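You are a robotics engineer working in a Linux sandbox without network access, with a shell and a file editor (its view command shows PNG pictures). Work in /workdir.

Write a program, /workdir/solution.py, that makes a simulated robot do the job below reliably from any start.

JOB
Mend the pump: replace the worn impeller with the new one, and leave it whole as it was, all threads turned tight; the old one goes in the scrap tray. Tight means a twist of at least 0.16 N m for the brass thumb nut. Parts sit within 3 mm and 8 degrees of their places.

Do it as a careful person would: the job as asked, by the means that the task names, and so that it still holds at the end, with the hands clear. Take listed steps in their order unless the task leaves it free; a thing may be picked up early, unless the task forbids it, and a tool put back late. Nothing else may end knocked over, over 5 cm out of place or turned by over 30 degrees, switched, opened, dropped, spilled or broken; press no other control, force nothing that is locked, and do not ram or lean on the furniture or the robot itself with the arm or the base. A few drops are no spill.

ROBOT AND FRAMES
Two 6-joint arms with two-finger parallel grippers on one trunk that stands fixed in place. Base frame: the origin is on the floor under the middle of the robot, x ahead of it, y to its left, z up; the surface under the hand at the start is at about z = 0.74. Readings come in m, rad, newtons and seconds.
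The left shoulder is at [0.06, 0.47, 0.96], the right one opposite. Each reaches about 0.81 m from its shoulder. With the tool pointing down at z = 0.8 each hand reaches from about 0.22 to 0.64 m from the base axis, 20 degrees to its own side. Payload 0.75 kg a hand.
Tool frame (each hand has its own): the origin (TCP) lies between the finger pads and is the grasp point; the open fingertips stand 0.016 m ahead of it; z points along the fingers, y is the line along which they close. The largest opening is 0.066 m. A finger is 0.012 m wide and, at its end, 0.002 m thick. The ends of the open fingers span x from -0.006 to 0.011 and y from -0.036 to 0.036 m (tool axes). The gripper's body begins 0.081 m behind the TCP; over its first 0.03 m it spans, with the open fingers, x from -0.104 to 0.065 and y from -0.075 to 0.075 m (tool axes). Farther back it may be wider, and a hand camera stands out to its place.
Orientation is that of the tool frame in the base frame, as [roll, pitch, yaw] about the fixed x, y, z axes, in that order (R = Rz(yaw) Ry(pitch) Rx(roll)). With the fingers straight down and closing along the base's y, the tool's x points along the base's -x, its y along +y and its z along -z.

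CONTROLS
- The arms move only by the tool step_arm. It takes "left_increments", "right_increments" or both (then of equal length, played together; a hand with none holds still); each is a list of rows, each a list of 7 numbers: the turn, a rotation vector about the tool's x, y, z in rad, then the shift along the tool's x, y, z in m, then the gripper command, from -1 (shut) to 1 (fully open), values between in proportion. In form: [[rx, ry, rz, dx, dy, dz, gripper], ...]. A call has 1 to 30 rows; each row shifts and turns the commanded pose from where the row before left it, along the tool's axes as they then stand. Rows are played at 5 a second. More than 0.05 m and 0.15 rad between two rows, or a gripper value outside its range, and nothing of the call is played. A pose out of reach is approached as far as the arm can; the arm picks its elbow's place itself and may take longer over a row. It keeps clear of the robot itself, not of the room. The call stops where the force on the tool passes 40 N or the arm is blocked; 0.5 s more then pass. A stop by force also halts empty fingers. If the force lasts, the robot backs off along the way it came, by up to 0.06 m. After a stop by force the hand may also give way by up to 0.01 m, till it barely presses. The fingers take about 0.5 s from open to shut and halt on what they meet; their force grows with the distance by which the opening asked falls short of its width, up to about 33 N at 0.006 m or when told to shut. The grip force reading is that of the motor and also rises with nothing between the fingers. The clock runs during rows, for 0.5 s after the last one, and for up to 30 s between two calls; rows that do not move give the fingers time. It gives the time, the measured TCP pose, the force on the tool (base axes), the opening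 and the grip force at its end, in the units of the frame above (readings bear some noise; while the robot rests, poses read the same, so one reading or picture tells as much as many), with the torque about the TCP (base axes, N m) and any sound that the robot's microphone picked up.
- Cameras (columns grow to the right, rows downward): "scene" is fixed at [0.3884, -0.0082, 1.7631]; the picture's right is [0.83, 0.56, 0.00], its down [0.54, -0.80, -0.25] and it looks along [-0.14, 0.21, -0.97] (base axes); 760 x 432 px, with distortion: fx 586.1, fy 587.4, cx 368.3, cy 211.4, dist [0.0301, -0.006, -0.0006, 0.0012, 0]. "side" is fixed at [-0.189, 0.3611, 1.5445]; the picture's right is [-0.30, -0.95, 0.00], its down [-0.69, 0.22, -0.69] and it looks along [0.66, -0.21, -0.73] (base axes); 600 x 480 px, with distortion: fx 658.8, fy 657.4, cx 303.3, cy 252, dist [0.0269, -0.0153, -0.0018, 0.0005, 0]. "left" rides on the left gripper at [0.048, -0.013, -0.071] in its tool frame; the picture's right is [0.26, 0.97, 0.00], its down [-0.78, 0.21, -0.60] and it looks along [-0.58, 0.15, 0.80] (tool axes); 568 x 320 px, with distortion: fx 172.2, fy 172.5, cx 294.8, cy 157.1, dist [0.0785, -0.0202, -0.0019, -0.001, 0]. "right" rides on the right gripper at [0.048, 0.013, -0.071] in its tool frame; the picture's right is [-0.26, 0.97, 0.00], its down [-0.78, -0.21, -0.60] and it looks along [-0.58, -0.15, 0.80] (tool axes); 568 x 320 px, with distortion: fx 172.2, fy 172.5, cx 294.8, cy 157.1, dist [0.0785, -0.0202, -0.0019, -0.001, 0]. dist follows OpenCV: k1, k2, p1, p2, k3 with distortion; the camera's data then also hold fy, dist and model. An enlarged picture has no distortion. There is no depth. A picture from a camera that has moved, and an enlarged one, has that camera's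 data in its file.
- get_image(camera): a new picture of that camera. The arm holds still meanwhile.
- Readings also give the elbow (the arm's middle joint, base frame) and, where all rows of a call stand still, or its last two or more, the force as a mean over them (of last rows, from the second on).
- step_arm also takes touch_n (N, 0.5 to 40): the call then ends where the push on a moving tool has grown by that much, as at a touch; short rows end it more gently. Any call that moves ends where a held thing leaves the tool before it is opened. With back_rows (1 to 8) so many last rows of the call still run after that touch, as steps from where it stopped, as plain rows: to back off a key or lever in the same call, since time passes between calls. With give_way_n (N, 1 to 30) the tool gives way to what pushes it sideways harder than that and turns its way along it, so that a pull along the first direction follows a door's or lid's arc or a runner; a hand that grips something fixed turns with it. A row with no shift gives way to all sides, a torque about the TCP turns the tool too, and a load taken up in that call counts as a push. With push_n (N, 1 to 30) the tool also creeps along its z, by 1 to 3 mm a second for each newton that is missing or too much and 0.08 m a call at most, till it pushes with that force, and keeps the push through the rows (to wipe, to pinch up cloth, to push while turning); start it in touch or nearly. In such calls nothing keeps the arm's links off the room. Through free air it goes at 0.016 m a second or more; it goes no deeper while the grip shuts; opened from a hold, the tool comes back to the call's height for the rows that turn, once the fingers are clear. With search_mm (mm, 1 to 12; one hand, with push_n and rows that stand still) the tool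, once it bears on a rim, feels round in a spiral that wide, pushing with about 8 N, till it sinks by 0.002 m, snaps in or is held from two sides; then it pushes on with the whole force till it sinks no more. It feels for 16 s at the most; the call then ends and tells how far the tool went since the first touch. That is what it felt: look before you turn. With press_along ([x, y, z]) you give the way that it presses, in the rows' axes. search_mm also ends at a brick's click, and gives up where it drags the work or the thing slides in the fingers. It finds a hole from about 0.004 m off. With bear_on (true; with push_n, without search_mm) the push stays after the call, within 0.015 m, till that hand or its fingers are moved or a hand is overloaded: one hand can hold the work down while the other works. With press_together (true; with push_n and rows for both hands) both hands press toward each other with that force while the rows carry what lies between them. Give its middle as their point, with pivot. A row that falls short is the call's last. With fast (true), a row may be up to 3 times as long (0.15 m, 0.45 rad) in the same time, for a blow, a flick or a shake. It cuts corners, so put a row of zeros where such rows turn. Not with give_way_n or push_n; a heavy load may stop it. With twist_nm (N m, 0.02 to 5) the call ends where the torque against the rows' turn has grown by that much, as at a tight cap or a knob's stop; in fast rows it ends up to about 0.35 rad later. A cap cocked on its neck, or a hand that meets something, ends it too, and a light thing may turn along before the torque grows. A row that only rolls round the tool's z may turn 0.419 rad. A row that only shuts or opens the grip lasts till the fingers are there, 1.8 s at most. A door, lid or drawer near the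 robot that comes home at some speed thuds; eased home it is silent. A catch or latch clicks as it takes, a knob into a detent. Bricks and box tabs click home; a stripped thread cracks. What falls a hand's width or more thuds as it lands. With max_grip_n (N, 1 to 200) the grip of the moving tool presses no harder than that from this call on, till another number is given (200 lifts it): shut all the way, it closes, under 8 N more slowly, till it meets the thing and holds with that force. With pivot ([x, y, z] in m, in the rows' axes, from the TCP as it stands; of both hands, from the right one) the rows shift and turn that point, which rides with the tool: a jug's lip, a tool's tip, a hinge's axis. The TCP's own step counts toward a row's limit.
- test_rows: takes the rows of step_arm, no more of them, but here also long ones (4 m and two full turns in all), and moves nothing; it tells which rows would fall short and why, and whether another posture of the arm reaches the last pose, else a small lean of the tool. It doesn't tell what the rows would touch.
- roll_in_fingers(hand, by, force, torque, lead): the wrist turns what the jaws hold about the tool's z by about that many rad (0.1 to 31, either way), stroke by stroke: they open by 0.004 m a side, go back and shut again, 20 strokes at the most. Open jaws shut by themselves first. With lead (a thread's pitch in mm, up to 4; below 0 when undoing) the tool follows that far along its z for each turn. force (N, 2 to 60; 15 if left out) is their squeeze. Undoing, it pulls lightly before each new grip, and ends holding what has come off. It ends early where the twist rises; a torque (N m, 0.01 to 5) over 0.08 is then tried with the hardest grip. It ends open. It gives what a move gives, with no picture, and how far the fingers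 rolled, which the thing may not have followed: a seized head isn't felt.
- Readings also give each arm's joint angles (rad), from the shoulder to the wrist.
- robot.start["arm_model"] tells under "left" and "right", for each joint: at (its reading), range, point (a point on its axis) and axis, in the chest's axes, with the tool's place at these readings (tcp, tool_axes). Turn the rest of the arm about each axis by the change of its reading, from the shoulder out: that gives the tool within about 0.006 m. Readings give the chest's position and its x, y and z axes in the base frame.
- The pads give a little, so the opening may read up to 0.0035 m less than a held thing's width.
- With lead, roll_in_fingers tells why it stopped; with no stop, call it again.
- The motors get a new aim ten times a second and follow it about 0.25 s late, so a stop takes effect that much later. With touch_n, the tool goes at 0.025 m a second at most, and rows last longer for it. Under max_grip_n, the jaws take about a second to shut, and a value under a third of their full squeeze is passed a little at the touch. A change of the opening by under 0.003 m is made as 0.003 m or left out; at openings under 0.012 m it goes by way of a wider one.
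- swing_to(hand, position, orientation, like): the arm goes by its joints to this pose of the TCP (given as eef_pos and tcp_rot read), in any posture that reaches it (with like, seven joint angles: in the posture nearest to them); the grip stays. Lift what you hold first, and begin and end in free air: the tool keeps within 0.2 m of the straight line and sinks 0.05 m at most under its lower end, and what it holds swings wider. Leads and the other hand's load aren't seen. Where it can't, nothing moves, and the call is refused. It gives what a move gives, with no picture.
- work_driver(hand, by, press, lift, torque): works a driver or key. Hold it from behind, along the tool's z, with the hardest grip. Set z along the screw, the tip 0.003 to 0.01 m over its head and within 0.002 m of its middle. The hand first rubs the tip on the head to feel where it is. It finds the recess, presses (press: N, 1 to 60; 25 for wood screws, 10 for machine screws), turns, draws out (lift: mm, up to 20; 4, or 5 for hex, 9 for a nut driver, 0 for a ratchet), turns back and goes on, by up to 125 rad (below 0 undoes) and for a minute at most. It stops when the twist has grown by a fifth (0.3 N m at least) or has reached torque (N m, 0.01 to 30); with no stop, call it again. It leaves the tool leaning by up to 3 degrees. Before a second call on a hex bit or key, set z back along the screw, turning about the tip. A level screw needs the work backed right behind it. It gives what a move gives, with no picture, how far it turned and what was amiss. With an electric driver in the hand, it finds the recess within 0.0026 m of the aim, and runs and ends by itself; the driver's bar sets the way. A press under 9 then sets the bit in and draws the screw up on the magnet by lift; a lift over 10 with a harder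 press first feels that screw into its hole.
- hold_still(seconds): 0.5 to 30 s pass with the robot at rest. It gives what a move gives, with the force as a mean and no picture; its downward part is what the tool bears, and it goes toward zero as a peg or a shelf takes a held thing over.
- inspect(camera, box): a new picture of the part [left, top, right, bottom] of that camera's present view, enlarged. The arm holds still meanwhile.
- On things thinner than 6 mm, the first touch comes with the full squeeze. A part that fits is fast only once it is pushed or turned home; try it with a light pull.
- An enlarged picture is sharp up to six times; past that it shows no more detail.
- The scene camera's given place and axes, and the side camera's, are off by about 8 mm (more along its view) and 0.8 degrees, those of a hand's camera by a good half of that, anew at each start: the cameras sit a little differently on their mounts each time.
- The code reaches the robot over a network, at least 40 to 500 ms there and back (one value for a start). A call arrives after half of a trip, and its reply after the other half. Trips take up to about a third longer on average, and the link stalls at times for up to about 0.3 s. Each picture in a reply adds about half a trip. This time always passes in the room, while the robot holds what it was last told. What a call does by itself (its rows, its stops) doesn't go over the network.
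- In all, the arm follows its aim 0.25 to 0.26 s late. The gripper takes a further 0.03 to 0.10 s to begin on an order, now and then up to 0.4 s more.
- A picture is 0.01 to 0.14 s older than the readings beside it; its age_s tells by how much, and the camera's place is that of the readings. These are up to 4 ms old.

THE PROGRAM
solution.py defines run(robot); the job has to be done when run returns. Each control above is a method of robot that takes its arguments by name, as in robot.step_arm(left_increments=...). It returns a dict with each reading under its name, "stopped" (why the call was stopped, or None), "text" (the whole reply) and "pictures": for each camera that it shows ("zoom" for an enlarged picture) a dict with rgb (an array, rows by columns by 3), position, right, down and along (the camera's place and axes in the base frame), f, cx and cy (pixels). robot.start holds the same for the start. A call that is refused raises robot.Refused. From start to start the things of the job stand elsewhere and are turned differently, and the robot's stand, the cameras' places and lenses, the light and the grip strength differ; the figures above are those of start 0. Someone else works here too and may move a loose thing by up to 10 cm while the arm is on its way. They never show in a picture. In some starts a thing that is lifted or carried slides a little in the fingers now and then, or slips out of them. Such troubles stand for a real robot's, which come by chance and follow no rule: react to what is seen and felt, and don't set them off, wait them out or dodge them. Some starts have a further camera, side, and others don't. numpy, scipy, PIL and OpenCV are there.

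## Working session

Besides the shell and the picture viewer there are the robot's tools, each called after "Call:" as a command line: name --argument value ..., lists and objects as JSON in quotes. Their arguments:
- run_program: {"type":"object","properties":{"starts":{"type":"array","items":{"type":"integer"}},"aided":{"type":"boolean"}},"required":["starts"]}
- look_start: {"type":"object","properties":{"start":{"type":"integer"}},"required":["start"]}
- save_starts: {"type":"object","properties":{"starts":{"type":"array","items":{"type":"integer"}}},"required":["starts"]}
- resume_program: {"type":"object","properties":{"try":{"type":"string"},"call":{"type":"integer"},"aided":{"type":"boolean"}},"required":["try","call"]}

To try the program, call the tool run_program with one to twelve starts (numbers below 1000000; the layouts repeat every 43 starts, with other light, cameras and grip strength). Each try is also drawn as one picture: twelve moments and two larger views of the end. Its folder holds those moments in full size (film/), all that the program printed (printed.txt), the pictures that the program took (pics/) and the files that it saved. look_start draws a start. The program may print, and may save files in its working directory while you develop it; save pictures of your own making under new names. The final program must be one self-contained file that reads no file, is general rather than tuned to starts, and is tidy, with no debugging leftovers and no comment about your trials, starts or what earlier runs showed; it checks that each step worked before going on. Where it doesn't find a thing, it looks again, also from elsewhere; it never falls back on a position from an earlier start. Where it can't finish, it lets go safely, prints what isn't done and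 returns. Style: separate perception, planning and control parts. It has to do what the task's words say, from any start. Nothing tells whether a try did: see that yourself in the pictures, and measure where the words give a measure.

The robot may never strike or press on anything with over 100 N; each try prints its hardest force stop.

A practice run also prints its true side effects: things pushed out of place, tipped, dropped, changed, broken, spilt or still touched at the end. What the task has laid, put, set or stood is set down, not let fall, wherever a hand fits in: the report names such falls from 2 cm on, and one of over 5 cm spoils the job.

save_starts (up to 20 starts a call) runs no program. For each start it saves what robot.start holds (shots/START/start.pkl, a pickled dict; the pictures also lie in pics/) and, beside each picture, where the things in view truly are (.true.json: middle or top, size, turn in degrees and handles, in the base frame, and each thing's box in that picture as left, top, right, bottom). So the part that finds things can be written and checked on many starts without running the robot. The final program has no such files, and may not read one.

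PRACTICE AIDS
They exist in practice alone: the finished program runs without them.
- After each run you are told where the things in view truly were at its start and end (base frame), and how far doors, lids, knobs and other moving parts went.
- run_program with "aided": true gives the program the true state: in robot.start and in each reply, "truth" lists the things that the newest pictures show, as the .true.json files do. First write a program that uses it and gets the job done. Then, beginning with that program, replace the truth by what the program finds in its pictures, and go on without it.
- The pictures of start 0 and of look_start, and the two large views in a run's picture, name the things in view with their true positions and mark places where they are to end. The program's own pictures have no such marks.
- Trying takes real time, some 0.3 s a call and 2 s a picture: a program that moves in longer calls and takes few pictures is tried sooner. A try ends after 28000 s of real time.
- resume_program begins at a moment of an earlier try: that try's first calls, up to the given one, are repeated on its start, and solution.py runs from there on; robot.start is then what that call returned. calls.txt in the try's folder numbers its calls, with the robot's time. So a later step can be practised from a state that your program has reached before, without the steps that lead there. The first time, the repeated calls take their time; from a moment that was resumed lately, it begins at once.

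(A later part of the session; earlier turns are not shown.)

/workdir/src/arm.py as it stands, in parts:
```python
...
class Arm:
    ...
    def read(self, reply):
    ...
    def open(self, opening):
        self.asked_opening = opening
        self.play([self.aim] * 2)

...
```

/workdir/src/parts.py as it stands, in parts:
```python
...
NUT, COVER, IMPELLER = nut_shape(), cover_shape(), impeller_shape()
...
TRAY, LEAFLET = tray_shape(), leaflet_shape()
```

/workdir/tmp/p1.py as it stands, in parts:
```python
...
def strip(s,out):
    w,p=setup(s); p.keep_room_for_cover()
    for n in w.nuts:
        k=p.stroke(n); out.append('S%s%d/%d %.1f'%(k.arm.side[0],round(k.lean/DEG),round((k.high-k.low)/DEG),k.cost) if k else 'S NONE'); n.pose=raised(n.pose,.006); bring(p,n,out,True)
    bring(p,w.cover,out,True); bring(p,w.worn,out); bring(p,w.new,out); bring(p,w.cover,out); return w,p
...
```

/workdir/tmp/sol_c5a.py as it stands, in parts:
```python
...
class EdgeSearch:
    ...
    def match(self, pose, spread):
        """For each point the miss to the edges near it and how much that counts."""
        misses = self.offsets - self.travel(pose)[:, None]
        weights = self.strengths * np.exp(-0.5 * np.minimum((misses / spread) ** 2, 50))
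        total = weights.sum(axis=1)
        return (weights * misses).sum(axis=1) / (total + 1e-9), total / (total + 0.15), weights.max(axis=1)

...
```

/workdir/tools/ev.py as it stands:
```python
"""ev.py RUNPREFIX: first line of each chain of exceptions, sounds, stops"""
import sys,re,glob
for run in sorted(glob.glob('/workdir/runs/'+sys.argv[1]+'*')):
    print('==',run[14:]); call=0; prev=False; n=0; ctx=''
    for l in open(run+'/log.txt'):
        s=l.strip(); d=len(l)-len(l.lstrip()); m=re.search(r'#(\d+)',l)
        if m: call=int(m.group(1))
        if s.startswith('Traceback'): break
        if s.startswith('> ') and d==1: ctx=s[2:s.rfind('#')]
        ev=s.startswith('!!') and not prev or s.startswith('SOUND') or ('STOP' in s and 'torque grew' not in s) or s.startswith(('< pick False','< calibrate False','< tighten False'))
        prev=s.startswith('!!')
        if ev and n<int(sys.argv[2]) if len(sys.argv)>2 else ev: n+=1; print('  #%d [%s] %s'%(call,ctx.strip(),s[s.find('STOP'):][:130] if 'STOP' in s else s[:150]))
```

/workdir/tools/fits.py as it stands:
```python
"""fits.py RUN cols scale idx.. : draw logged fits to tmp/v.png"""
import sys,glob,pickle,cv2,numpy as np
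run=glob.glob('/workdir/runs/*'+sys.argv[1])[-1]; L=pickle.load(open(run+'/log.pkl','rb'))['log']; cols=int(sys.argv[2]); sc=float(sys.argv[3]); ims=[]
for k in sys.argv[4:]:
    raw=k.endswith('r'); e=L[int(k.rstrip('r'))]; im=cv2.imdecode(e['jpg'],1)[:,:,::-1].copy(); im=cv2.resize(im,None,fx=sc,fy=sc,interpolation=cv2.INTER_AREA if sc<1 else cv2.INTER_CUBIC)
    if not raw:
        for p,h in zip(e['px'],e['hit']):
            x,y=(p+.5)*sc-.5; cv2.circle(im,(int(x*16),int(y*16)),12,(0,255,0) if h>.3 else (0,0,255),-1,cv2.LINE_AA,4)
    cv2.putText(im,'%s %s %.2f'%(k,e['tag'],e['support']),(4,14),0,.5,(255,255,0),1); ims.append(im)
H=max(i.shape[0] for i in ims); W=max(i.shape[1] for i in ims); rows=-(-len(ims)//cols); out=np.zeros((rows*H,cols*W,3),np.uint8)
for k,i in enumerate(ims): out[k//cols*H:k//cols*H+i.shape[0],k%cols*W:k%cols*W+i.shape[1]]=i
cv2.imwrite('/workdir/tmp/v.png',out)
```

```bash
cd /workdir; python tools/lg.py 026_start29 812 900 -t -v | grep -v "^ *\. .*n[23] " | cut -c1-190 | head -110
```

```text
    . r #812 n7 [390.4 -32.3 918.0 y14 t169.8] s0.523 F [ 0  0 -8] Tt -0.02 w 28.6
    > locate  right new impeller 0.006 #812
     fit 120 imp sup 0.77 n 653 bore 0.87 [387.3 -33.4 848.6 y1 t0.3] moved [-0.2 -0.2  0.5 -0.  -0.3  0.6]
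STEP 10 fit the cover #813
> bring  cover #813
 > carry  cover False #813
 < carry Carry(1.797 left [-1.1 1.8 57.8 y-60 t150.0] 0.0315 True None)
 > pick  cover Carry(1.797 left [-1.1 1.8 57.8 y-60 t150.0] 0.0315 True None) #813
  > travel  left [365.2 196.6 842.5 y-15 t150.0] #814
   > stow  #814
    > travel  right [276.7 -508.2 1060.0 y-10 t180.0] #814
     . r #817 n63 [274.2 -506.5 1064.5 y-10 t178.5] s0.369 F [8 0 4] Tt -0.03 w 28.6
   truth black pump cov (0.364, 0.25, 0.768) -40.0 0
   . l #819 n57 [363.2 195.8 840.6 y-15 t150.2] s0.342 F [ 1 -1  5] Tt 0.09 w 42.2
  > locate  left cover 0.018 3.142 #819
   fit 121 cover sup 0.20 n 603  [369.8 191.0 736.5 y-136 t0.4] moved [ 1.1 -0.5 -3.2 -0.3  0.1 -0.9]
   !! locate Mishap the cover is not where it was
  !! pick Mishap the cover is not where it was
 !! bring Mishap the cover is not where it was
> back_off  #820
 . l #823 n6 [359.3 196.6 866.6 y-15 t151.2] s0.347 F [ 0  1 -8] Tt -0.02 w 42.2
> find  cover #823
 > stow  #823
  > travel  left [276.7 508.2 1060.0 y10 t180.0] #823
   . l #825 n52 [275.2 508.1 1063.4 y10 t179.2] s0.369 F [ 1 -1 -7] Tt 0.02 w 42.2
 > seek scene  cover [0.367 0.196 0.74 ] 0.15 #825
  fit 122 cover sup 0.70 n 1064  [375.1 270.8 738.9 y50 t0.3] moved [ 0.8  1.1 -1.1 -0.3  0.1  0. ]
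  fit 123 cover sup 0.30 n 1067  [369.1 261.3 745.6 y49 t0.8] moved [-0.7 -0.8  5.6 -0.6 -0.5  1.4]
  fit 124 cover sup 0.17 n 1088  [374.2 301.6 738.8 y84 t0.4] moved [-0.2  0.2 -1.2  0.4  0.1  1.1]
 < seek 0.70 [375.1 270.8 738.9 y50 t0.3] 16s
< find None 17s
> bring  cover #829
 > carry  cover False #829
 < carry Carry(2.01 left [-1.1 1.8 57.8 y-60 t150.0] 0.0315 True None)
 > pick  cover Carry(2.01 left [-1.1 1.8 57.8 y-60 t150.0] 0.0315 True None) #829
  > travel  left [373.0 271.2 841.7 y-10 t150.0] #830
   . l #832 n56 [372.2 270.0 841.5 y-10 t150.0] s0.298 F [ 2 -2  5] Tt 0.10 w 42.2
  > locate  left cover 0.018 3.142 #832
   fit 125 cover sup 0.75 n 555  [375.2 270.4 739.7 y50 t0.1] moved [ 0.1 -0.4  0.8  0.   0.1  0.1]
  > come_down  left cover [-1.1 1.8 57.8 y-60 t150.0] #833
   . l #834 n4 [373.5 270.8 815.8 y-10 t150.0] s0.294 F [ 2 -3  5] Tt 0.08 w 42.2
   . l #836 n6 [373.4 269.8 796.4 y-10 t150.3] s0.294 F [ 0 -3  4] Tt 0.10 w 42.2
   > locate  left cover #839
    fit 126 cover sup 0.71 n 623  [375.2 270.0 739.9 y50 t0.1] moved [-0.1 -0.4  0.2 -0.1  0.1 -0.1]
  truth black pump cov (0.365, 0.25, 0.768) -40.0 0
  truth black pump cov (0.367, 0.25, 0.782) -40.0 0
  . l #842 n6 [375.9 269.9 811.8 y-10 t149.8] s0.296 F [ 3 -2 -7] Tt 0.08 w 30.0
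  truth black pump cov (0.373, 0.256, 0.768) -33.0 0
  . l #843 n5 [374.8 270.4 833.5 y-10 t150.0] s0.298 F [-2  4 -1] Tt -0.04 w 0.0 STOP stopped in row 5 (left hand): the held thing left the tool; the commanded pose is now the
  !! pick Mishap the cover left the fingers
 !! bring Mishap the cover left the fingers
> back_off  #843
 . l #846 n6 [374.4 270.2 860.4 y-10 t150.0] s0.303 F [ 1  2 -9] Tt -0.05 w 42.7
> find  cover #846
 > stow  #846
  > travel  left [276.7 508.2 1060.0 y10 t180.0] #846
   . l #848 n52 [273.8 504.2 1063.0 y9 t178.7] s0.368 F [ 1 -2 -8] Tt 0.05 w 42.7
 > seek scene  cover [0.376 0.27  0.74 ] 0.15 #848
  fit 127 cover sup 0.71 n 1065  [383.4 277.2 738.9 y58 t0.3] moved [ 0.3  0.1 -1.1 -0.2  0.1  0.6]
  fit 128 cover sup 0.32 n 1068  [379.6 268.4 745.6 y56 t0.9] moved [-0.4  0.4  5.6  0.8 -0.4  1. ]
  fit 129 cover sup 0.18 n 1083  [378.1 310.4 736.2 y-151 t0.9] moved [ 1.   3.1 -3.8  0.7  0.5  0.3]
 < seek 0.71 [383.4 277.2 738.9 y58 t0.3] 15s
< find None 16s
> bring  cover #852
 > carry  cover False #852
 < carry Carry(2.289 left [-1.5 2.6 57.7 y-60 t145.0] 0.0315 True None)
 > pick  cover Carry(2.289 left [-1.5 2.6 57.7 y-60 t145.0] 0.0315 True None) #852
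  > travel  left [380.4 277.3 841.6 y-2 t145.0] #853
   . l #855 n60 [381.6 277.5 840.8 y-3 t145.4] s0.296 F [ 3 -3  6] Tt 0.07 w 42.7
  > locate  left cover 0.018 3.142 #855
   fit 130 cover sup 0.78 n 489  [383.5 276.8 739.6 y58 t0.2] moved [-1.4 -0.4  0.7  0.   0.2  0.1]
  > come_down  left cover [-1.5 2.6 57.7 y-60 t145.0] #856
   . l #857 n4 [379.6 275.7 816.3 y-3 t144.8] s0.291 F [ 2 -3  5] Tt 0.01 w 42.7
   . l #861 n6 [379.3 277.8 795.6 y-3 t145.5] s0.291 F [-7  5  6] Tt 0.08 w 42.7
   > locate  left cover #880
    fit 131 cover sup 0.73 n 605  [383.3 276.6 739.6 y57 t0.2] moved [-0.3 -0.2  0.   0.   0.2 -0.2]
  truth black pump cov (0.373, 0.256, 0.769) -32.0 0
  truth black pump cov (0.373, 0.257, 0.78) -32.0 0
  . l #885 n6 [379.5 276.7 809.1 y-3 t145.4] s0.292 F [  1   0 -10] Tt -0.06 w 30.0
  truth black pump cov (0.371, 0.257, 0.802) -32.0 1
  . l #886 n6 [377.7 276.8 831.7 y-3 t145.1] s0.292 F [  2   0 -10] Tt -0.06 w 30.0
  fit 132 cover sup 0.75 n 588  [381.6 277.1 773.8 y58 t0.3] moved [ 0.7 -0.2  0.9 -0.1 -0.2  0.5]
  fit 133 cover sup 0.75 n 588  [381.6 277.1 773.8 y58 t0.4] moved [-0.5 -0.1  0.1 -0.1 -0.2  0.5]
 < pick True 5s
 > deliver  Carry(2.289 left [-1.5 2.6 57.7 y-60 t145.0] 0.0315 True None) #887
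  > landing  left  #887
  < landing [387.4 -33.3 844.0 y0 t0.0]
  > slide_on  left [387.4 -33.3 844.0 y0 t0.0] #887
   > travel  left [385.2 -30.0 945.7 y-61 t145.3] #887
    truth black pump cov (0.386, 0.12, 0.922) -57.0 5
    truth black pump cov (0.367, -0.051, 0.905) -91.0 1
    . l #889 n54 [378.9 -31.6 934.7 y-62 t146.3] s0.519 F [-1  1  2] Tt -0.10 w 30.0
   fit 134 cover sup 0.73 n 591  [380.3 -33.8 877.2 y-1 t1.1] moved [-0.   0.1  0.1  0.1  0.   0.2]
   fit 135 cover sup 0.73 n 591  [380.3 -33.8 877.2 y-1 t1.1] moved [-0.   0.1  0.1  0.1  0.   0.2]
   truth black pump cov (0.374, -0.049, 0.893) -90.0 0
   . l #891 n4 [385.0 -29.3 922.5 y-61 t146.0] s0.516 F [ 2 -5  5] Tt 0.06 w 30.0
   truth black pump cov (0.375, -0.049, 0.892) -89.0 0
   truth black pump cov (0.374, -0.049, 0.896) -90.0 0
   truth black pump cov (0.375, -0.049, 0.895) -90.0 0
   truth black pump cov (0.373, -0.049, 0.893) -90.0 0
   truth black pump cov (0.376, -0.049, 0.893) -90.0 0
   truth black pump cov (0.373, -0.048, 0.893) -90.0 0
   truth black pump cov (0.374, -0.05, 0.895) -90.0 0
   truth black pump cov (0.374, -0.051, 0.896) -90.0 1
   truth black pump cov (0.375, -0.051, 0.896) -90.0 1
   truth black pump cov (0.375, -0.05, 0.895) -89.0 1
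```

```bash
cd /workdir; for p in 023 025; do python tools/ev.py $p 4; done | cut -c1-200 | grep -i -B1 "left the\|come along\|thud" | head -40; python - <<'E'
import glob,re,collections,numpy as np
S=collections.defaultdict(list)
for run in glob.glob('/workdir/runs/026*'):
    ctx=[]
    L=open(run+'/log.txt').read().split('\n')
    for i,l in enumerate(L):
        s=l.strip()
        if s.startswith('> locate'):
            j=i+1; best=0;n=0
            while L[j].strip().startswith(('fit','truth')) and (len(L[j])-len(L[j].lstrip()))>len(l)-len(l.lstrip()):
                m=re.match(r'fit (\d+) (\w+) sup (\S+) n (\d+)',L[j].strip())
                if m and float(m.group(3))>best: best=float(m.group(3)); tag=m.group(2); n=int(m.group(4)); k=m.group(1)
                j+=1
            S[tag].append((best,n,run[14:],k))
for t,v in S.items():
    v.sort(); print(t,len(v),np.percentile([x[0] for x in v],[1,5,25,50,95]).round(2),v[:8],sorted(x[1] for x in v)[:5])
E
```

```text
== 025_start1
  #548 [bring  worn impeller] !! pick Stuck the worn impeller did not come along
--
== 025_start13
  #507 [bring  nut 3 True] STOP stopped in row 5 (left hand): the held thing left the tool; the commanded pose is now the measured one
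  #507 [bring  nut 3 True] !! pick Mishap the nut 3 left the fingers
--
== 025_start8
  #691 [bring  nut 1] STOP stopped in row 6 (left hand): the held thing left the tool; the commanded pose is now the measured one
  #693 [bring  nut 1] !! pick Stuck the nut 1 did not come along
nut 884 [0.53 0.56 0.61 0.66 0.75] [(0, 0, '026_start43', '154'), (0.28, 153, '026_start13', '166'), (0.35, 165, '026_start43', '180'), (0.46, 210, '026_start43', '203'), (0.5, 119, '026_start43', '253'), (0.51, 153, '026_start43', '177'), (0.51, 154, '026_start11', '193'), (0.51, 169, '026_start0', '200')] [0, 108, 108, 116, 118]
cover 79 [0.52 0.67 0.71 0.74 0.78] [(0.2, 603, '026_start29', '121'), (0.61, 761, '026_start4', '152'), (0.63, 584, '026_start29', '84'), (0.66, 827, '026_start8', '119'), (0.67, 524, '026_start11', '74'), (0.67, 725, '026_start2', '131'), (0.68, 552, '026_start5', '75'), (0.68, 773, '026_start2', '73')] [477, 489, 524, 524, 538]
imp 75 [0.62 0.66 0.72 0.75 0.79] [(0.58, 570, '026_start2', '82'), (0.63, 561, '026_start2', '101'), (0.65, 539, '026_start12', '82'), (0.65, 574, '026_start8', '82'), (0.66, 537, '026_start15', '82'), (0.66, 543, '026_start2', '80'), (0.67, 503, '026_start0', '82'), (0.68, 516, '026_start0', '101')] [463, 479, 487, 487, 503]
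tray 12 [0.55 0.56 0.59 0.62 0.67] [(0.55, 283, '026_start0', '85'), (0.56, 233, '026_start15', '85'), (0.58, 279, '026_start12', '85'), (0.59, 214, '026_start8', '85'), (0.6, 232, '026_start2', '85'), (0.62, 235, '026_start43', '87'), (0.62, 303, '026_start29', '90'), (0.63, 289, '026_start4', '90')] [214, 232, 233, 235, 279]
```

```bash
cd /workdir; python tools/lg.py 026_start43 865 1010 -d4 | grep -v "fit .* sup 0.[0-2]" | cut -c1-160 | head -120; python tools/fits.py 026_start43 3 0.8 177 177r 180 180r 203 203r 253 253r
```

```text
  . l #865 n43 [295.8 311.8 889.9 y174 t179.3] s0.315 F [ 2 -3  2] Tt -0.29 w 21.4 STOP stopped in row 19 (left hand): the torque grew by the amount asked; the 
  > release  left far nut #865
   > locate  left far nut 0.006 #868
    fit 154 nut sup 0.70 n 163  [300.1 311.2 852.4 y0 t0.3] moved [ 0.4  0.   0.4 -0.2 -0.2  0. ]
STEP 12 screw on the left nut #869
> screw_on  left nut #869
 > bring  left nut #869
  > carry  left nut False #869
  < carry Carry(0.0001683 left [3.0 -1.8 37.8 y-30 t180.0] 0.0216 True None)
  > pick  left nut Carry(0.0001683 left [3.0 -1.8 37.8 y-30 t180.0] 0.0216 True None) #869
   > travel  left [434.6 232.1 822.5 y-30 t180.0] #870
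    truth brass thumb nu (0.497, 0.252, 0.751) -72.0 90
   > locate  left left nut 0.018 3.142 #872
    !! locate Mishap the left nut is not where it was
   !! pick Mishap the left nut is not where it was
  !! bring Mishap the left nut is not where it was
 !! screw_on Mishap the left nut is not where it was
> back_off  #873
> find  left nut #876
 > stow  #876
  > travel  left [276.7 508.2 1060.0 y10 t180.0] #876
 > seek scene  left nut [0.432 0.234 0.74 ] 0.15 #878
  fit 158 nut sup 0.37 n 187  [492.6 260.1 738.5 y-0 t0.2] moved [-0.4  0.7 -1.5  0.1 -0.  -0. ]
  fit 159 nut sup 0.49 n 231  [478.5 255.9 745.8 y24 t78.3] moved [ 0.2  0.  -1.2 -0.1  0.2 -0.3]
  fit 160 nut sup 0.34 n 229  [485.6 256.4 772.7 y0 t179.9] moved [ 0.  -1.5 -0.3  0.  -0.   0. ]
  fit 161 nut sup 0.46 n 151  [468.5 83.7 739.5 y-0 t0.1] moved [ 0.9 -1.7 -0.5 -0.1  0.1 -0. ]
  fit 162 nut sup 0.55 n 118  [463.4 91.7 746.2 y-41 t78.0] moved [ 1.4 -0.1 -0.7 -0.  -0.  -4.6]
  fit 163 nut sup 0.48 n 166  [469.0 82.7 771.8 y0 t179.7] moved [-0.1 -1.2 -1.2  0.  -0.3  0. ]
  fit 165 nut sup 0.34 n 212  [517.2 282.3 747.6 y-133 t78.0] moved [-0.1 -1.1  0.7  0.  -0.  -1.4]
  fit 166 nut sup 0.30 n 229  [506.2 270.6 773.5 y0 t179.7] moved [-0.4  0.7  0.5 -0.3 -0.1  0.1]
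 > seek side  left nut [0.432 0.234 0.74 ] 0.15 #882
  fit 167 nut sup 0.46 n 210  [486.0 263.4 738.8 y-0 t0.1] moved [-1.  -0.5 -1.2 -0.1  0.1 -0. ]
  fit 168 nut sup 0.56 n 230  [479.1 253.6 746.7 y22 t78.5] moved [ 0.8  0.8 -0.3 -0.2  0.5 -1.7]
  fit 169 nut sup 0.44 n 230  [490.1 261.4 771.6 y-0 t179.3] moved [ 0.   0.5 -1.4  0.7 -0.  -0. ]
  fit 173 nut sup 0.39 n 173  [481.3 92.7 739.7 y0 t0.1] moved [ 0.3 -0.2 -0.3 -0.  -0.1  0. ]
  fit 174 nut sup 0.50 n 131  [463.2 87.9 746.5 y-5 t77.9] moved [-0.2  1.  -0.4  0.  -0.1 -5.4]
  fit 175 nut sup 0.50 n 170  [477.9 89.0 773.5 y0 t179.8] moved [-0.2  0.6  0.5 -0.2 -0.1  0. ]
 < seek 0.56 [479.1 253.6 746.7 y22 t78.5] 5s
< find None 13s
> screw_on  left nut #886
 > bring  left nut #886
  > righting  left nut #886
  < righting Carry(12.96 left [-10.4 0.0 23.8 y180 t91.5] 0.0216 False None)
  > pick  left nut Carry(12.96 left [-10.4 0.0 23.8 y180 t91.5] 0.0216 False None) #886
   > travel  left [498.7 261.6 806.6 y-158 t170.0] #887
   > locate  left left nut 0.018 3.142 #889
    fit 176 nut sup 0.42 n 145  [506.5 268.5 732.8 y0 t0.1] moved [ 0.4 -0.2 -6.7 -0.1  0.1  0. ]
    fit 177 nut sup 0.51 n 153  [481.4 291.0 746.8 y-63 t78.0] moved [ 1.5  0.8  0.4  0.  -0.  -2.7]
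    fit 178 nut sup 0.41 n 222  [506.6 268.6 770.9 y0 t179.6] moved [ 0.6 -0.2 -1.5  0.2 -0.3  0.1]
  < pick False
  > righting  left nut #890
  < righting Carry(13.8 left [-9.3 3.6 31.3 y159 t132.0] 0.0216 False None)
  > pick  left nut Carry(13.8 left [-9.3 3.6 31.3 y159 t132.0] 0.0216 False None) #890
   > travel  left [494.5 265.6 808.1 y117 t150.0] #891
   > locate  left left nut 0.018 3.142 #894
    fit 180 nut sup 0.35 n 165  [489.3 260.1 745.8 y38 t78.1] moved [ 0.  -1.  -1.  -0.1  0.1  2.3]
    !! locate Mishap the left nut is not where it was
   !! pick Mishap the left nut is not where it was
  !! bring Mishap the left nut is not where it was
 !! screw_on Mishap the left nut is not where it was
> back_off  #895
> find  left nut #898
 > stow  #898
  > travel  left [276.7 508.2 1060.0 y10 t180.0] #898
 > seek scene  left nut [0.481 0.291 0.74 ] 0.15 #901
  fit 182 nut sup 0.36 n 188  [492.3 259.9 738.8 y-0 t0.2] moved [-1.1  0.5 -1.2  0.2  0.1 -0. ]
  fit 183 nut sup 0.49 n 231  [478.8 255.8 745.4 y24 t78.1] moved [ 0.1  1.4 -1.5 -0.   0.1  0.4]
  fit 184 nut sup 0.35 n 227  [489.2 258.3 772.7 y-0 t179.8] moved [ 0.3 -1.2 -0.3 -0.1 -0.2 -0. ]
  fit 186 nut sup 0.32 n 199  [432.6 162.5 746.2 y-45 t79.2] moved [-0.5 -0.9 -0.8  0.9  0.9  3.2]
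  fit 189 nut sup 0.31 n 92  [495.7 141.1 747.0 y141 t77.9] moved [-0.3 -0.9  0.   0.1  0.1 -2.7]
 > seek side  left nut [0.481 0.291 0.74 ] 0.15 #905
  fit 191 nut sup 0.46 n 210  [485.5 263.2 739.2 y0 t0.4] moved [-0.4 -0.8 -0.8 -0.4  0.1  0. ]
  fit 192 nut sup 0.57 n 230  [479.1 253.5 746.6 y23 t78.4] moved [ 0.4  0.6 -0.3 -0.2  0.4 -1.2]
  fit 193 nut sup 0.45 n 231  [488.7 262.8 773.7 y-0 t179.6] moved [-0.2  0.3  0.7 -0.4  0.  -0. ]
  fit 198 nut sup 0.92 n 3  [421.9 248.4 743.8 y132 t78.0] moved [-2.9  2.4 -3.1 -0.  -0.   0.1]
 < seek 0.57 [479.1 253.5 746.6 y23 t78.4] 5s
< find None 12s
> screw_on  left nut #909
 > bring  left nut #909
  > righting  left nut #909
  < righting Carry(12.96 left [-10.4 0.0 23.8 y180 t91.6] 0.0216 False None)
  > pick  left nut Carry(12.96 left [-10.4 0.0 23.8 y180 t91.6] 0.0216 False None) #909
   > travel  left [498.7 261.8 806.6 y-157 t170.0] #910
   > locate  left left nut 0.018 3.142 #912
    fit 200 nut sup 0.43 n 146  [506.5 269.5 734.5 y0 t0.2] moved [ 0.5  0.7 -5.1  0.   0.2  0. ]
    fit 201 nut sup 0.55 n 215  [476.0 254.0 748.6 y20 t78.3] moved [-0.3  2.2  2.1 -0.1  0.3 -4.1]
    fit 202 nut sup 0.43 n 222  [506.3 268.4 771.7 y0 t179.5] moved [ 1.7  1.1 -0.8  0.5  0.2  0. ]
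   > come_down  left left nut [-10.4 0.0 23.8 y180 t91.6] #913
    > locate  left left nut #924
   truth brass thumb nu (0.498, 0.251, 0.764) -72.0 90
   truth brass thumb nu (0.497, 0.252, 0.785) -72.0 90
   truth brass thumb nu (0.276, 0.468, 0.756) -66.0 0
   fit 204 nut sup 0.41 n 171  [476.7 253.3 784.3 y24 t83.0] moved [ 0.5 -0.9  3.2 -2.5  3.9  5.4]
   fit 205 nut sup 0.42 n 161  [476.6 254.3 784.9 y20 t80.9] moved [-0.3  0.1 -0.9 -0.8  2.3  0. ]
  < pick True
  > deliver  Carry(12.96 left [-10.4 0.0 23.8 y180 t91.6] 0.0216 False None) #935
   > put_by  left #935
    fit 206 nut sup 0.41 n 172  [477.0 253.1 784.7 y24 t82.6] moved [ 0.6 -0.9  3.2 -2.3  3.5  5.5]
    fit 207 nut sup 0.43 n 168  [476.9 254.0 785.2 y21 t81.1] moved [-0.3 -0.1 -0.9 -1.2  2.4  1.5]
    > any_spot  left #936
    < any_spot [431.3 217.9 750.9 y89 t88.1]
    > set_down  left [431.3 217.9 750.9 y89 t88.1] #936
  > righting  left nut #949
  < righting Carry(5.714 left [-9.6 -0.1 32.2 y-179 t137.0] 0.0216 False None)
  > pick  left nut Carry(5.714 left [-9.6 -0.1 32.2 y-179 t137.0] 0.0216 False None) #949
   > travel  left [432.8 243.5 808.8 y-91 t145.0] #950
   > locate  left left nut 0.018 3.142 #951
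    fit 214 nut sup 0.73 n 193  [432.2 214.3 747.1 y89 t77.9] moved [ 2.8 -1.3 -0.6  0.1 -0.   5.3]
    fit 215 nut sup 0.35 n 224  [432.7 242.5 770.7 y-0 t179.8] moved [ 0.1 -1.1 -3.1 -0.2  0.2 -0. ]
   > come_down  left left nut [-9.6 -0.1 32.2 y-179 t137.0] #952
    > locate  left left nut #961
   truth brass thumb nu (0.437, 0.224, 0.76) -6.0 77
   truth brass thumb nu (0.435, 0.223, 0.783) -6.0 77
   truth brass thumb nu (0.276, 0.468, 0.756) -66.0 0
   fit 217 nut sup 0.57 n 107  [431.1 214.2 779.5 y90 t76.2] moved [ 0.5 -0.1 -0.4  1.1 -0.3  1.1]
   fit 218 nut sup 0.57 n 107  [431.1 214.2 779.5 y90 t76.2] moved [ 0.5 -0.1 -0.4  1.1 -0.3  1.1]
  < pick True
  > deliver  Carry(5.714 left [-9.6 -0.1 32.2 y-179 t137.0] 0.0216 False None) #966
   > put_by  left #966
    fit 219 nut sup 0.58 n 108  [431.2 214.0 779.8 y90 t76.7] moved [ 0.  -0.1  0.1 -0.5 -0.   0.1]
```

View /workdir/tmp/v.png

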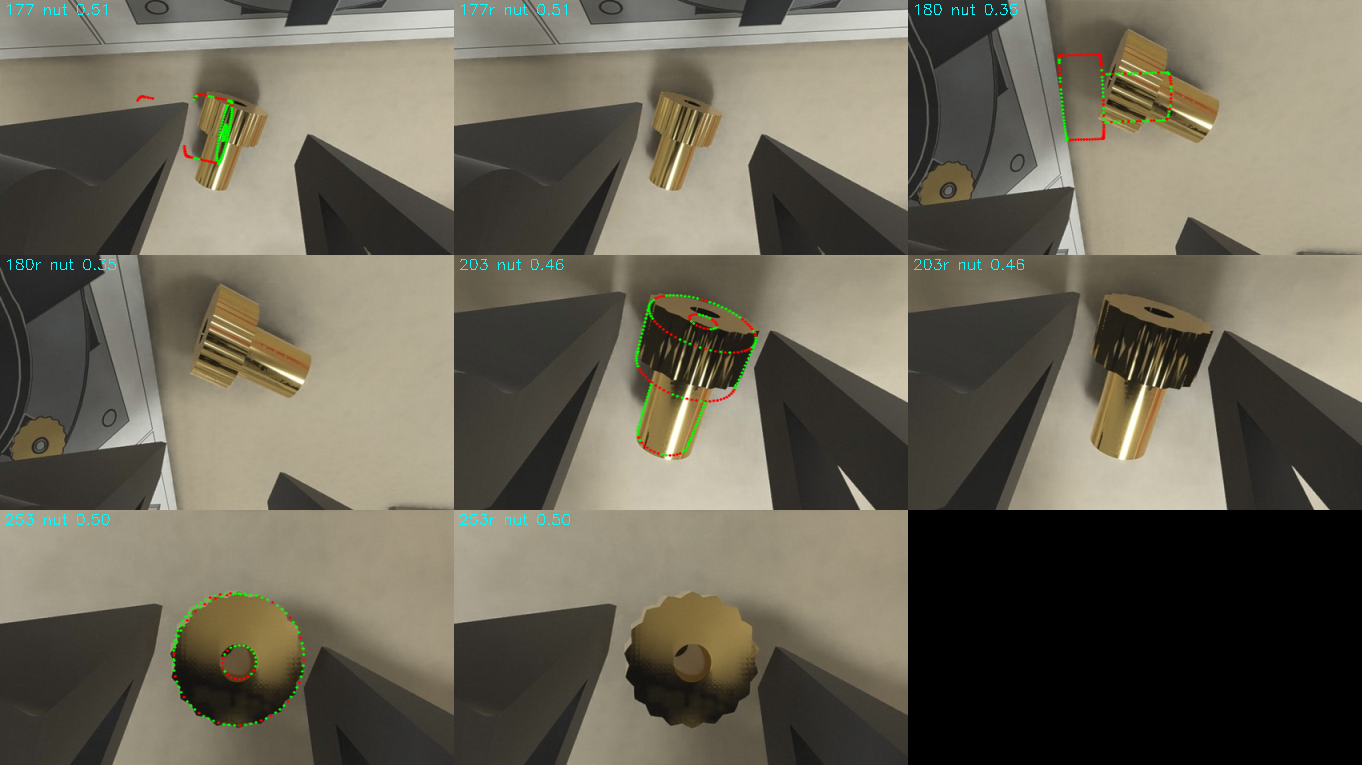

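```bash
cd /workdir; cat src/geom.py | sed -n 1,116p; cat tools/sub.py
```

```text
import itertools
from collections import namedtuple
from contextlib import suppress
from functools import cache, partial

import cv2
import numpy as np
from scipy.optimize import least_squares
from scipy.spatial import ConvexHull
from scipy.spatial.transform import Rotation

# ---------------------------------------------------------------------------
# Geometry. A pose is a 4 x 4 matrix, a twist is [shift, rotation vector].
# ---------------------------------------------------------------------------

MM = 1e-3
DEG = np.pi / 180
UP = np.array([0.0, 0.0, 1.0])


def rot(vector):
    return cv2.Rodrigues(np.asarray(vector, float))[0]


def rot_z(angle):
    return rot([0.0, 0.0, angle])


def rot_vector(matrix):
    return Rotation.from_matrix(matrix).as_rotvec()


def pose_of(position=(0, 0, 0), rotation=None):
    pose = np.eye(4)
    pose[:3, 3] = position
    if rotation is not None:
        pose[:3, :3] = rotation
    return pose


def inverse(pose):
    return pose_of(-pose[:3, :3].T @ pose[:3, 3], pose[:3, :3].T)


def apply(pose, points):
    return np.asarray(points, float) @ pose[:3, :3].T + pose[:3, 3]


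def shifted(pose, shift):
    """The pose moved along the axes of its parent frame."""
    return pose_of(shift) @ pose


def raised(pose, height):
    return shifted(pose, UP * height)


def turned(pose, angle):
    """The pose turned about its own z."""
    return pose @ pose_of(rotation=rot_z(angle))


def nudged(pose, twist):
    """The pose moved by a twist about its own origin, along its parent's axes."""
    return pose_of(pose[:3, 3] + twist[:3], rot(twist[3:]) @ pose[:3, :3])


def twist_between(start, end):
    return np.r_[end[:3, 3] - start[:3, 3], rot_vector(end[:3, :3] @ start[:3, :3].T)]


def yaw_of(pose):
    return np.arctan2(pose[1, 0] - pose[0, 1], pose[0, 0] + pose[1, 1])


def heading_of(vector):
    return np.arctan2(vector[1], vector[0])


def tilt_of(pose):
    return np.arccos(np.clip(pose[2, 2], -1, 1))


def stands(pose):
    return tilt_of(pose) < 15 * DEG


def levelled(pose):
    """The pose set exactly upright, if it nearly is."""
    return pose_of(pose[:3, 3], rot_z(yaw_of(pose))) if stands(pose) else pose


def wrap(angle, period=2 * np.pi):
    return (angle + period / 2) % period - period / 2


def polar(radius, angle, height=0.0):
    return np.array([radius * np.cos(angle), radius * np.sin(angle), height])


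def length(vector):
    return float(np.linalg.norm(vector))


def unit(vectors):
    return vectors / (np.linalg.norm(vectors, axis=-1, keepdims=True) + 1e-12)


def is_near(first, second, distance, angle):
    twist = twist_between(first, second)
    return length(twist[:3]) < distance and length(twist[3:]) < angle


def ball(centre, radius):
    """Points that outline a ball."""
    return centre + radius * unit(np.array(list(itertools.product((-1, 0, 1), repeat=3))))
def sub(path,a,b):
    path='/workdir/src/'+path+'.py'; s=open(path).read(); assert s.count(a)==1,(path,a,s.count(a)); open(path,'w').write(s.replace(a,b))
```

```bash
cd /workdir; python - <<'E'
import glob,re,collections,numpy as np
for run in sorted(glob.glob('/workdir/runs/02[56]*')):
    L=open(run+'/log.txt').read().split('\n'); out=[]
    for i,l in enumerate(L):
        s=l.strip()
        if s.startswith('> seek'):
            j=i+1; best=0;n=0;tag=''
            while L[j].strip().startswith(('fit','truth')):
                m=re.match(r'fit (\d+) (\w+) sup (\S+) n (\d+)',L[j].strip())
                if m and float(m.group(3))>best and int(m.group(4))>40: best=float(m.group(3)); tag=m.group(2); n=int(m.group(4)); k=m.group(1)
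                j+=1
            out.append('%s:%s %.2f/%d'%(s.split()[2][:2],tag,best,n))
    print(run[14:],' '.join(out[:12]))
import sys; sys.path.insert(0,'src')
from parts import *
print(len(LEAFLET.points),len(TRAY.points),len(IMPELLER.points))
E
```

```text
025_start1 sc:leaf 0.85/325 sc:tray 0.65/689 sc:imp 0.75/704
025_start10 sc:leaf 0.56/370 sc:tray 0.65/682 sc:imp 0.79/629
025_start13 sc:leaf 0.85/370 sc:tray 0.70/690 sc:imp 0.75/687 sc:nut 0.33/53 sc:nut 0.26/121
025_start17 sc:leaf 0.84/256 sc:tray 0.60/690 sc:imp 0.77/697
025_start21 sc:leaf 0.84/276 sc:tray 0.71/689 sc:imp 0.78/714 sc:nut 0.59/157 sc:nut 0.58/157 sc:nut 0.59/157 sc:nut 0.58/157 sc:nut 0.59/157 sc:nut 0.59/157 sc:nut 0.58/157 sc:nut 0.59/157 sc:nut 0.59/157
025_start29 sc:leaf 0.72/88 sc:tray 0.54/486 sc:imp 0.75/705
025_start3 sc:leaf 0.87/370 sc:tray 0.71/688 sc:imp 0.84/779
025_start4 sc:leaf 0.83/293 sc:tray 0.72/690 sc:imp 0.76/703 sc:nut 0.37/147 sc:nut 0.37/148
025_start43 sc:leaf 0.61/370 sc:tray 0.70/419 sc:imp 0.45/662
025_start48 sc:leaf 0.86/370 sc:tray 0.57/690 sc:imp 0.76/687
025_start6 sc:leaf 0.83/331 sc:tray 0.73/690 sc:imp 0.78/690
025_start8 sc:leaf 0.83/324 sc:tray 0.72/690 sc:imp 0.78/693
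026_start0 sc:leaf 0.82/370 sc:tray 0.66/690 sc:imp 0.77/699 sc:tray 0.67/690 sc:imp 0.80/429
026_start11 sc:leaf 0.78/297 sc:tray 0.73/690 sc:imp 0.76/689 sc:tray 0.74/690 sc:imp 0.79/709
026_start12 sc:leaf 0.80/311 sc:tray 0.68/686 sc:imp 0.79/776 sc:tray 0.68/686 sc:imp 0.76/589
026_start13 sc:leaf 0.81/370 sc:tray 0.70/690 sc:imp 0.76/687 sc:nut 0.30/159 si:nut 0.75/61 sc:nut 0.40/90 si:nut 0.61/67 sc:nut 0.40/87 si:nut 0.42/76 le:nut 0.66/228 sc:tray 0.69/690 sc:imp 0.77/599
026_start15 sc:leaf 0.82/370 sc:tray 0.63/690 sc:imp 0.77/695 sc:tray 0.63/690 sc:imp 0.76/449
026_start2 sc:leaf 0.85/370 sc:tray 0.70/690 sc:imp 0.81/779 sc:tray 0.71/690 sc:imp 0.79/604
026_start21 sc:leaf 0.78/276 sc:tray 0.72/689 sc:imp 0.78/714 sc:tray 0.72/689 sc:imp 0.76/590
026_start29 sc:leaf 0.76/247 sc:tray 0.72/689 sc:imp 0.75/705 sc:cover 0.70/1064 sc:cover 0.71/1065 sc:tray 0.72/689 sc:imp 0.76/416
026_start4 sc:leaf 0.77/293 sc:tray 0.66/690 sc:imp 0.76/704 sc:tray 0.65/690 sc:imp 0.79/595
026_start43 sc:leaf 0.75/260 sc:tray 0.70/689 sc:imp 0.77/470 sc:nut 0.55/118 si:nut 0.56/230 sc:nut 0.49/231 si:nut 0.57/230 sc:tray 0.70/689 sc:imp 0.78/495
026_start5 sc:leaf 0.77/251 sc:tray 0.65/690 sc:imp 0.76/698 sc:tray 0.64/690 sc:imp 0.79/600
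026_start8 sc:leaf 0.79/324 sc:tray 0.72/690 sc:imp 0.78/693 sc:tray 0.73/690 sc:imp 0.80/713
370 920 751
```

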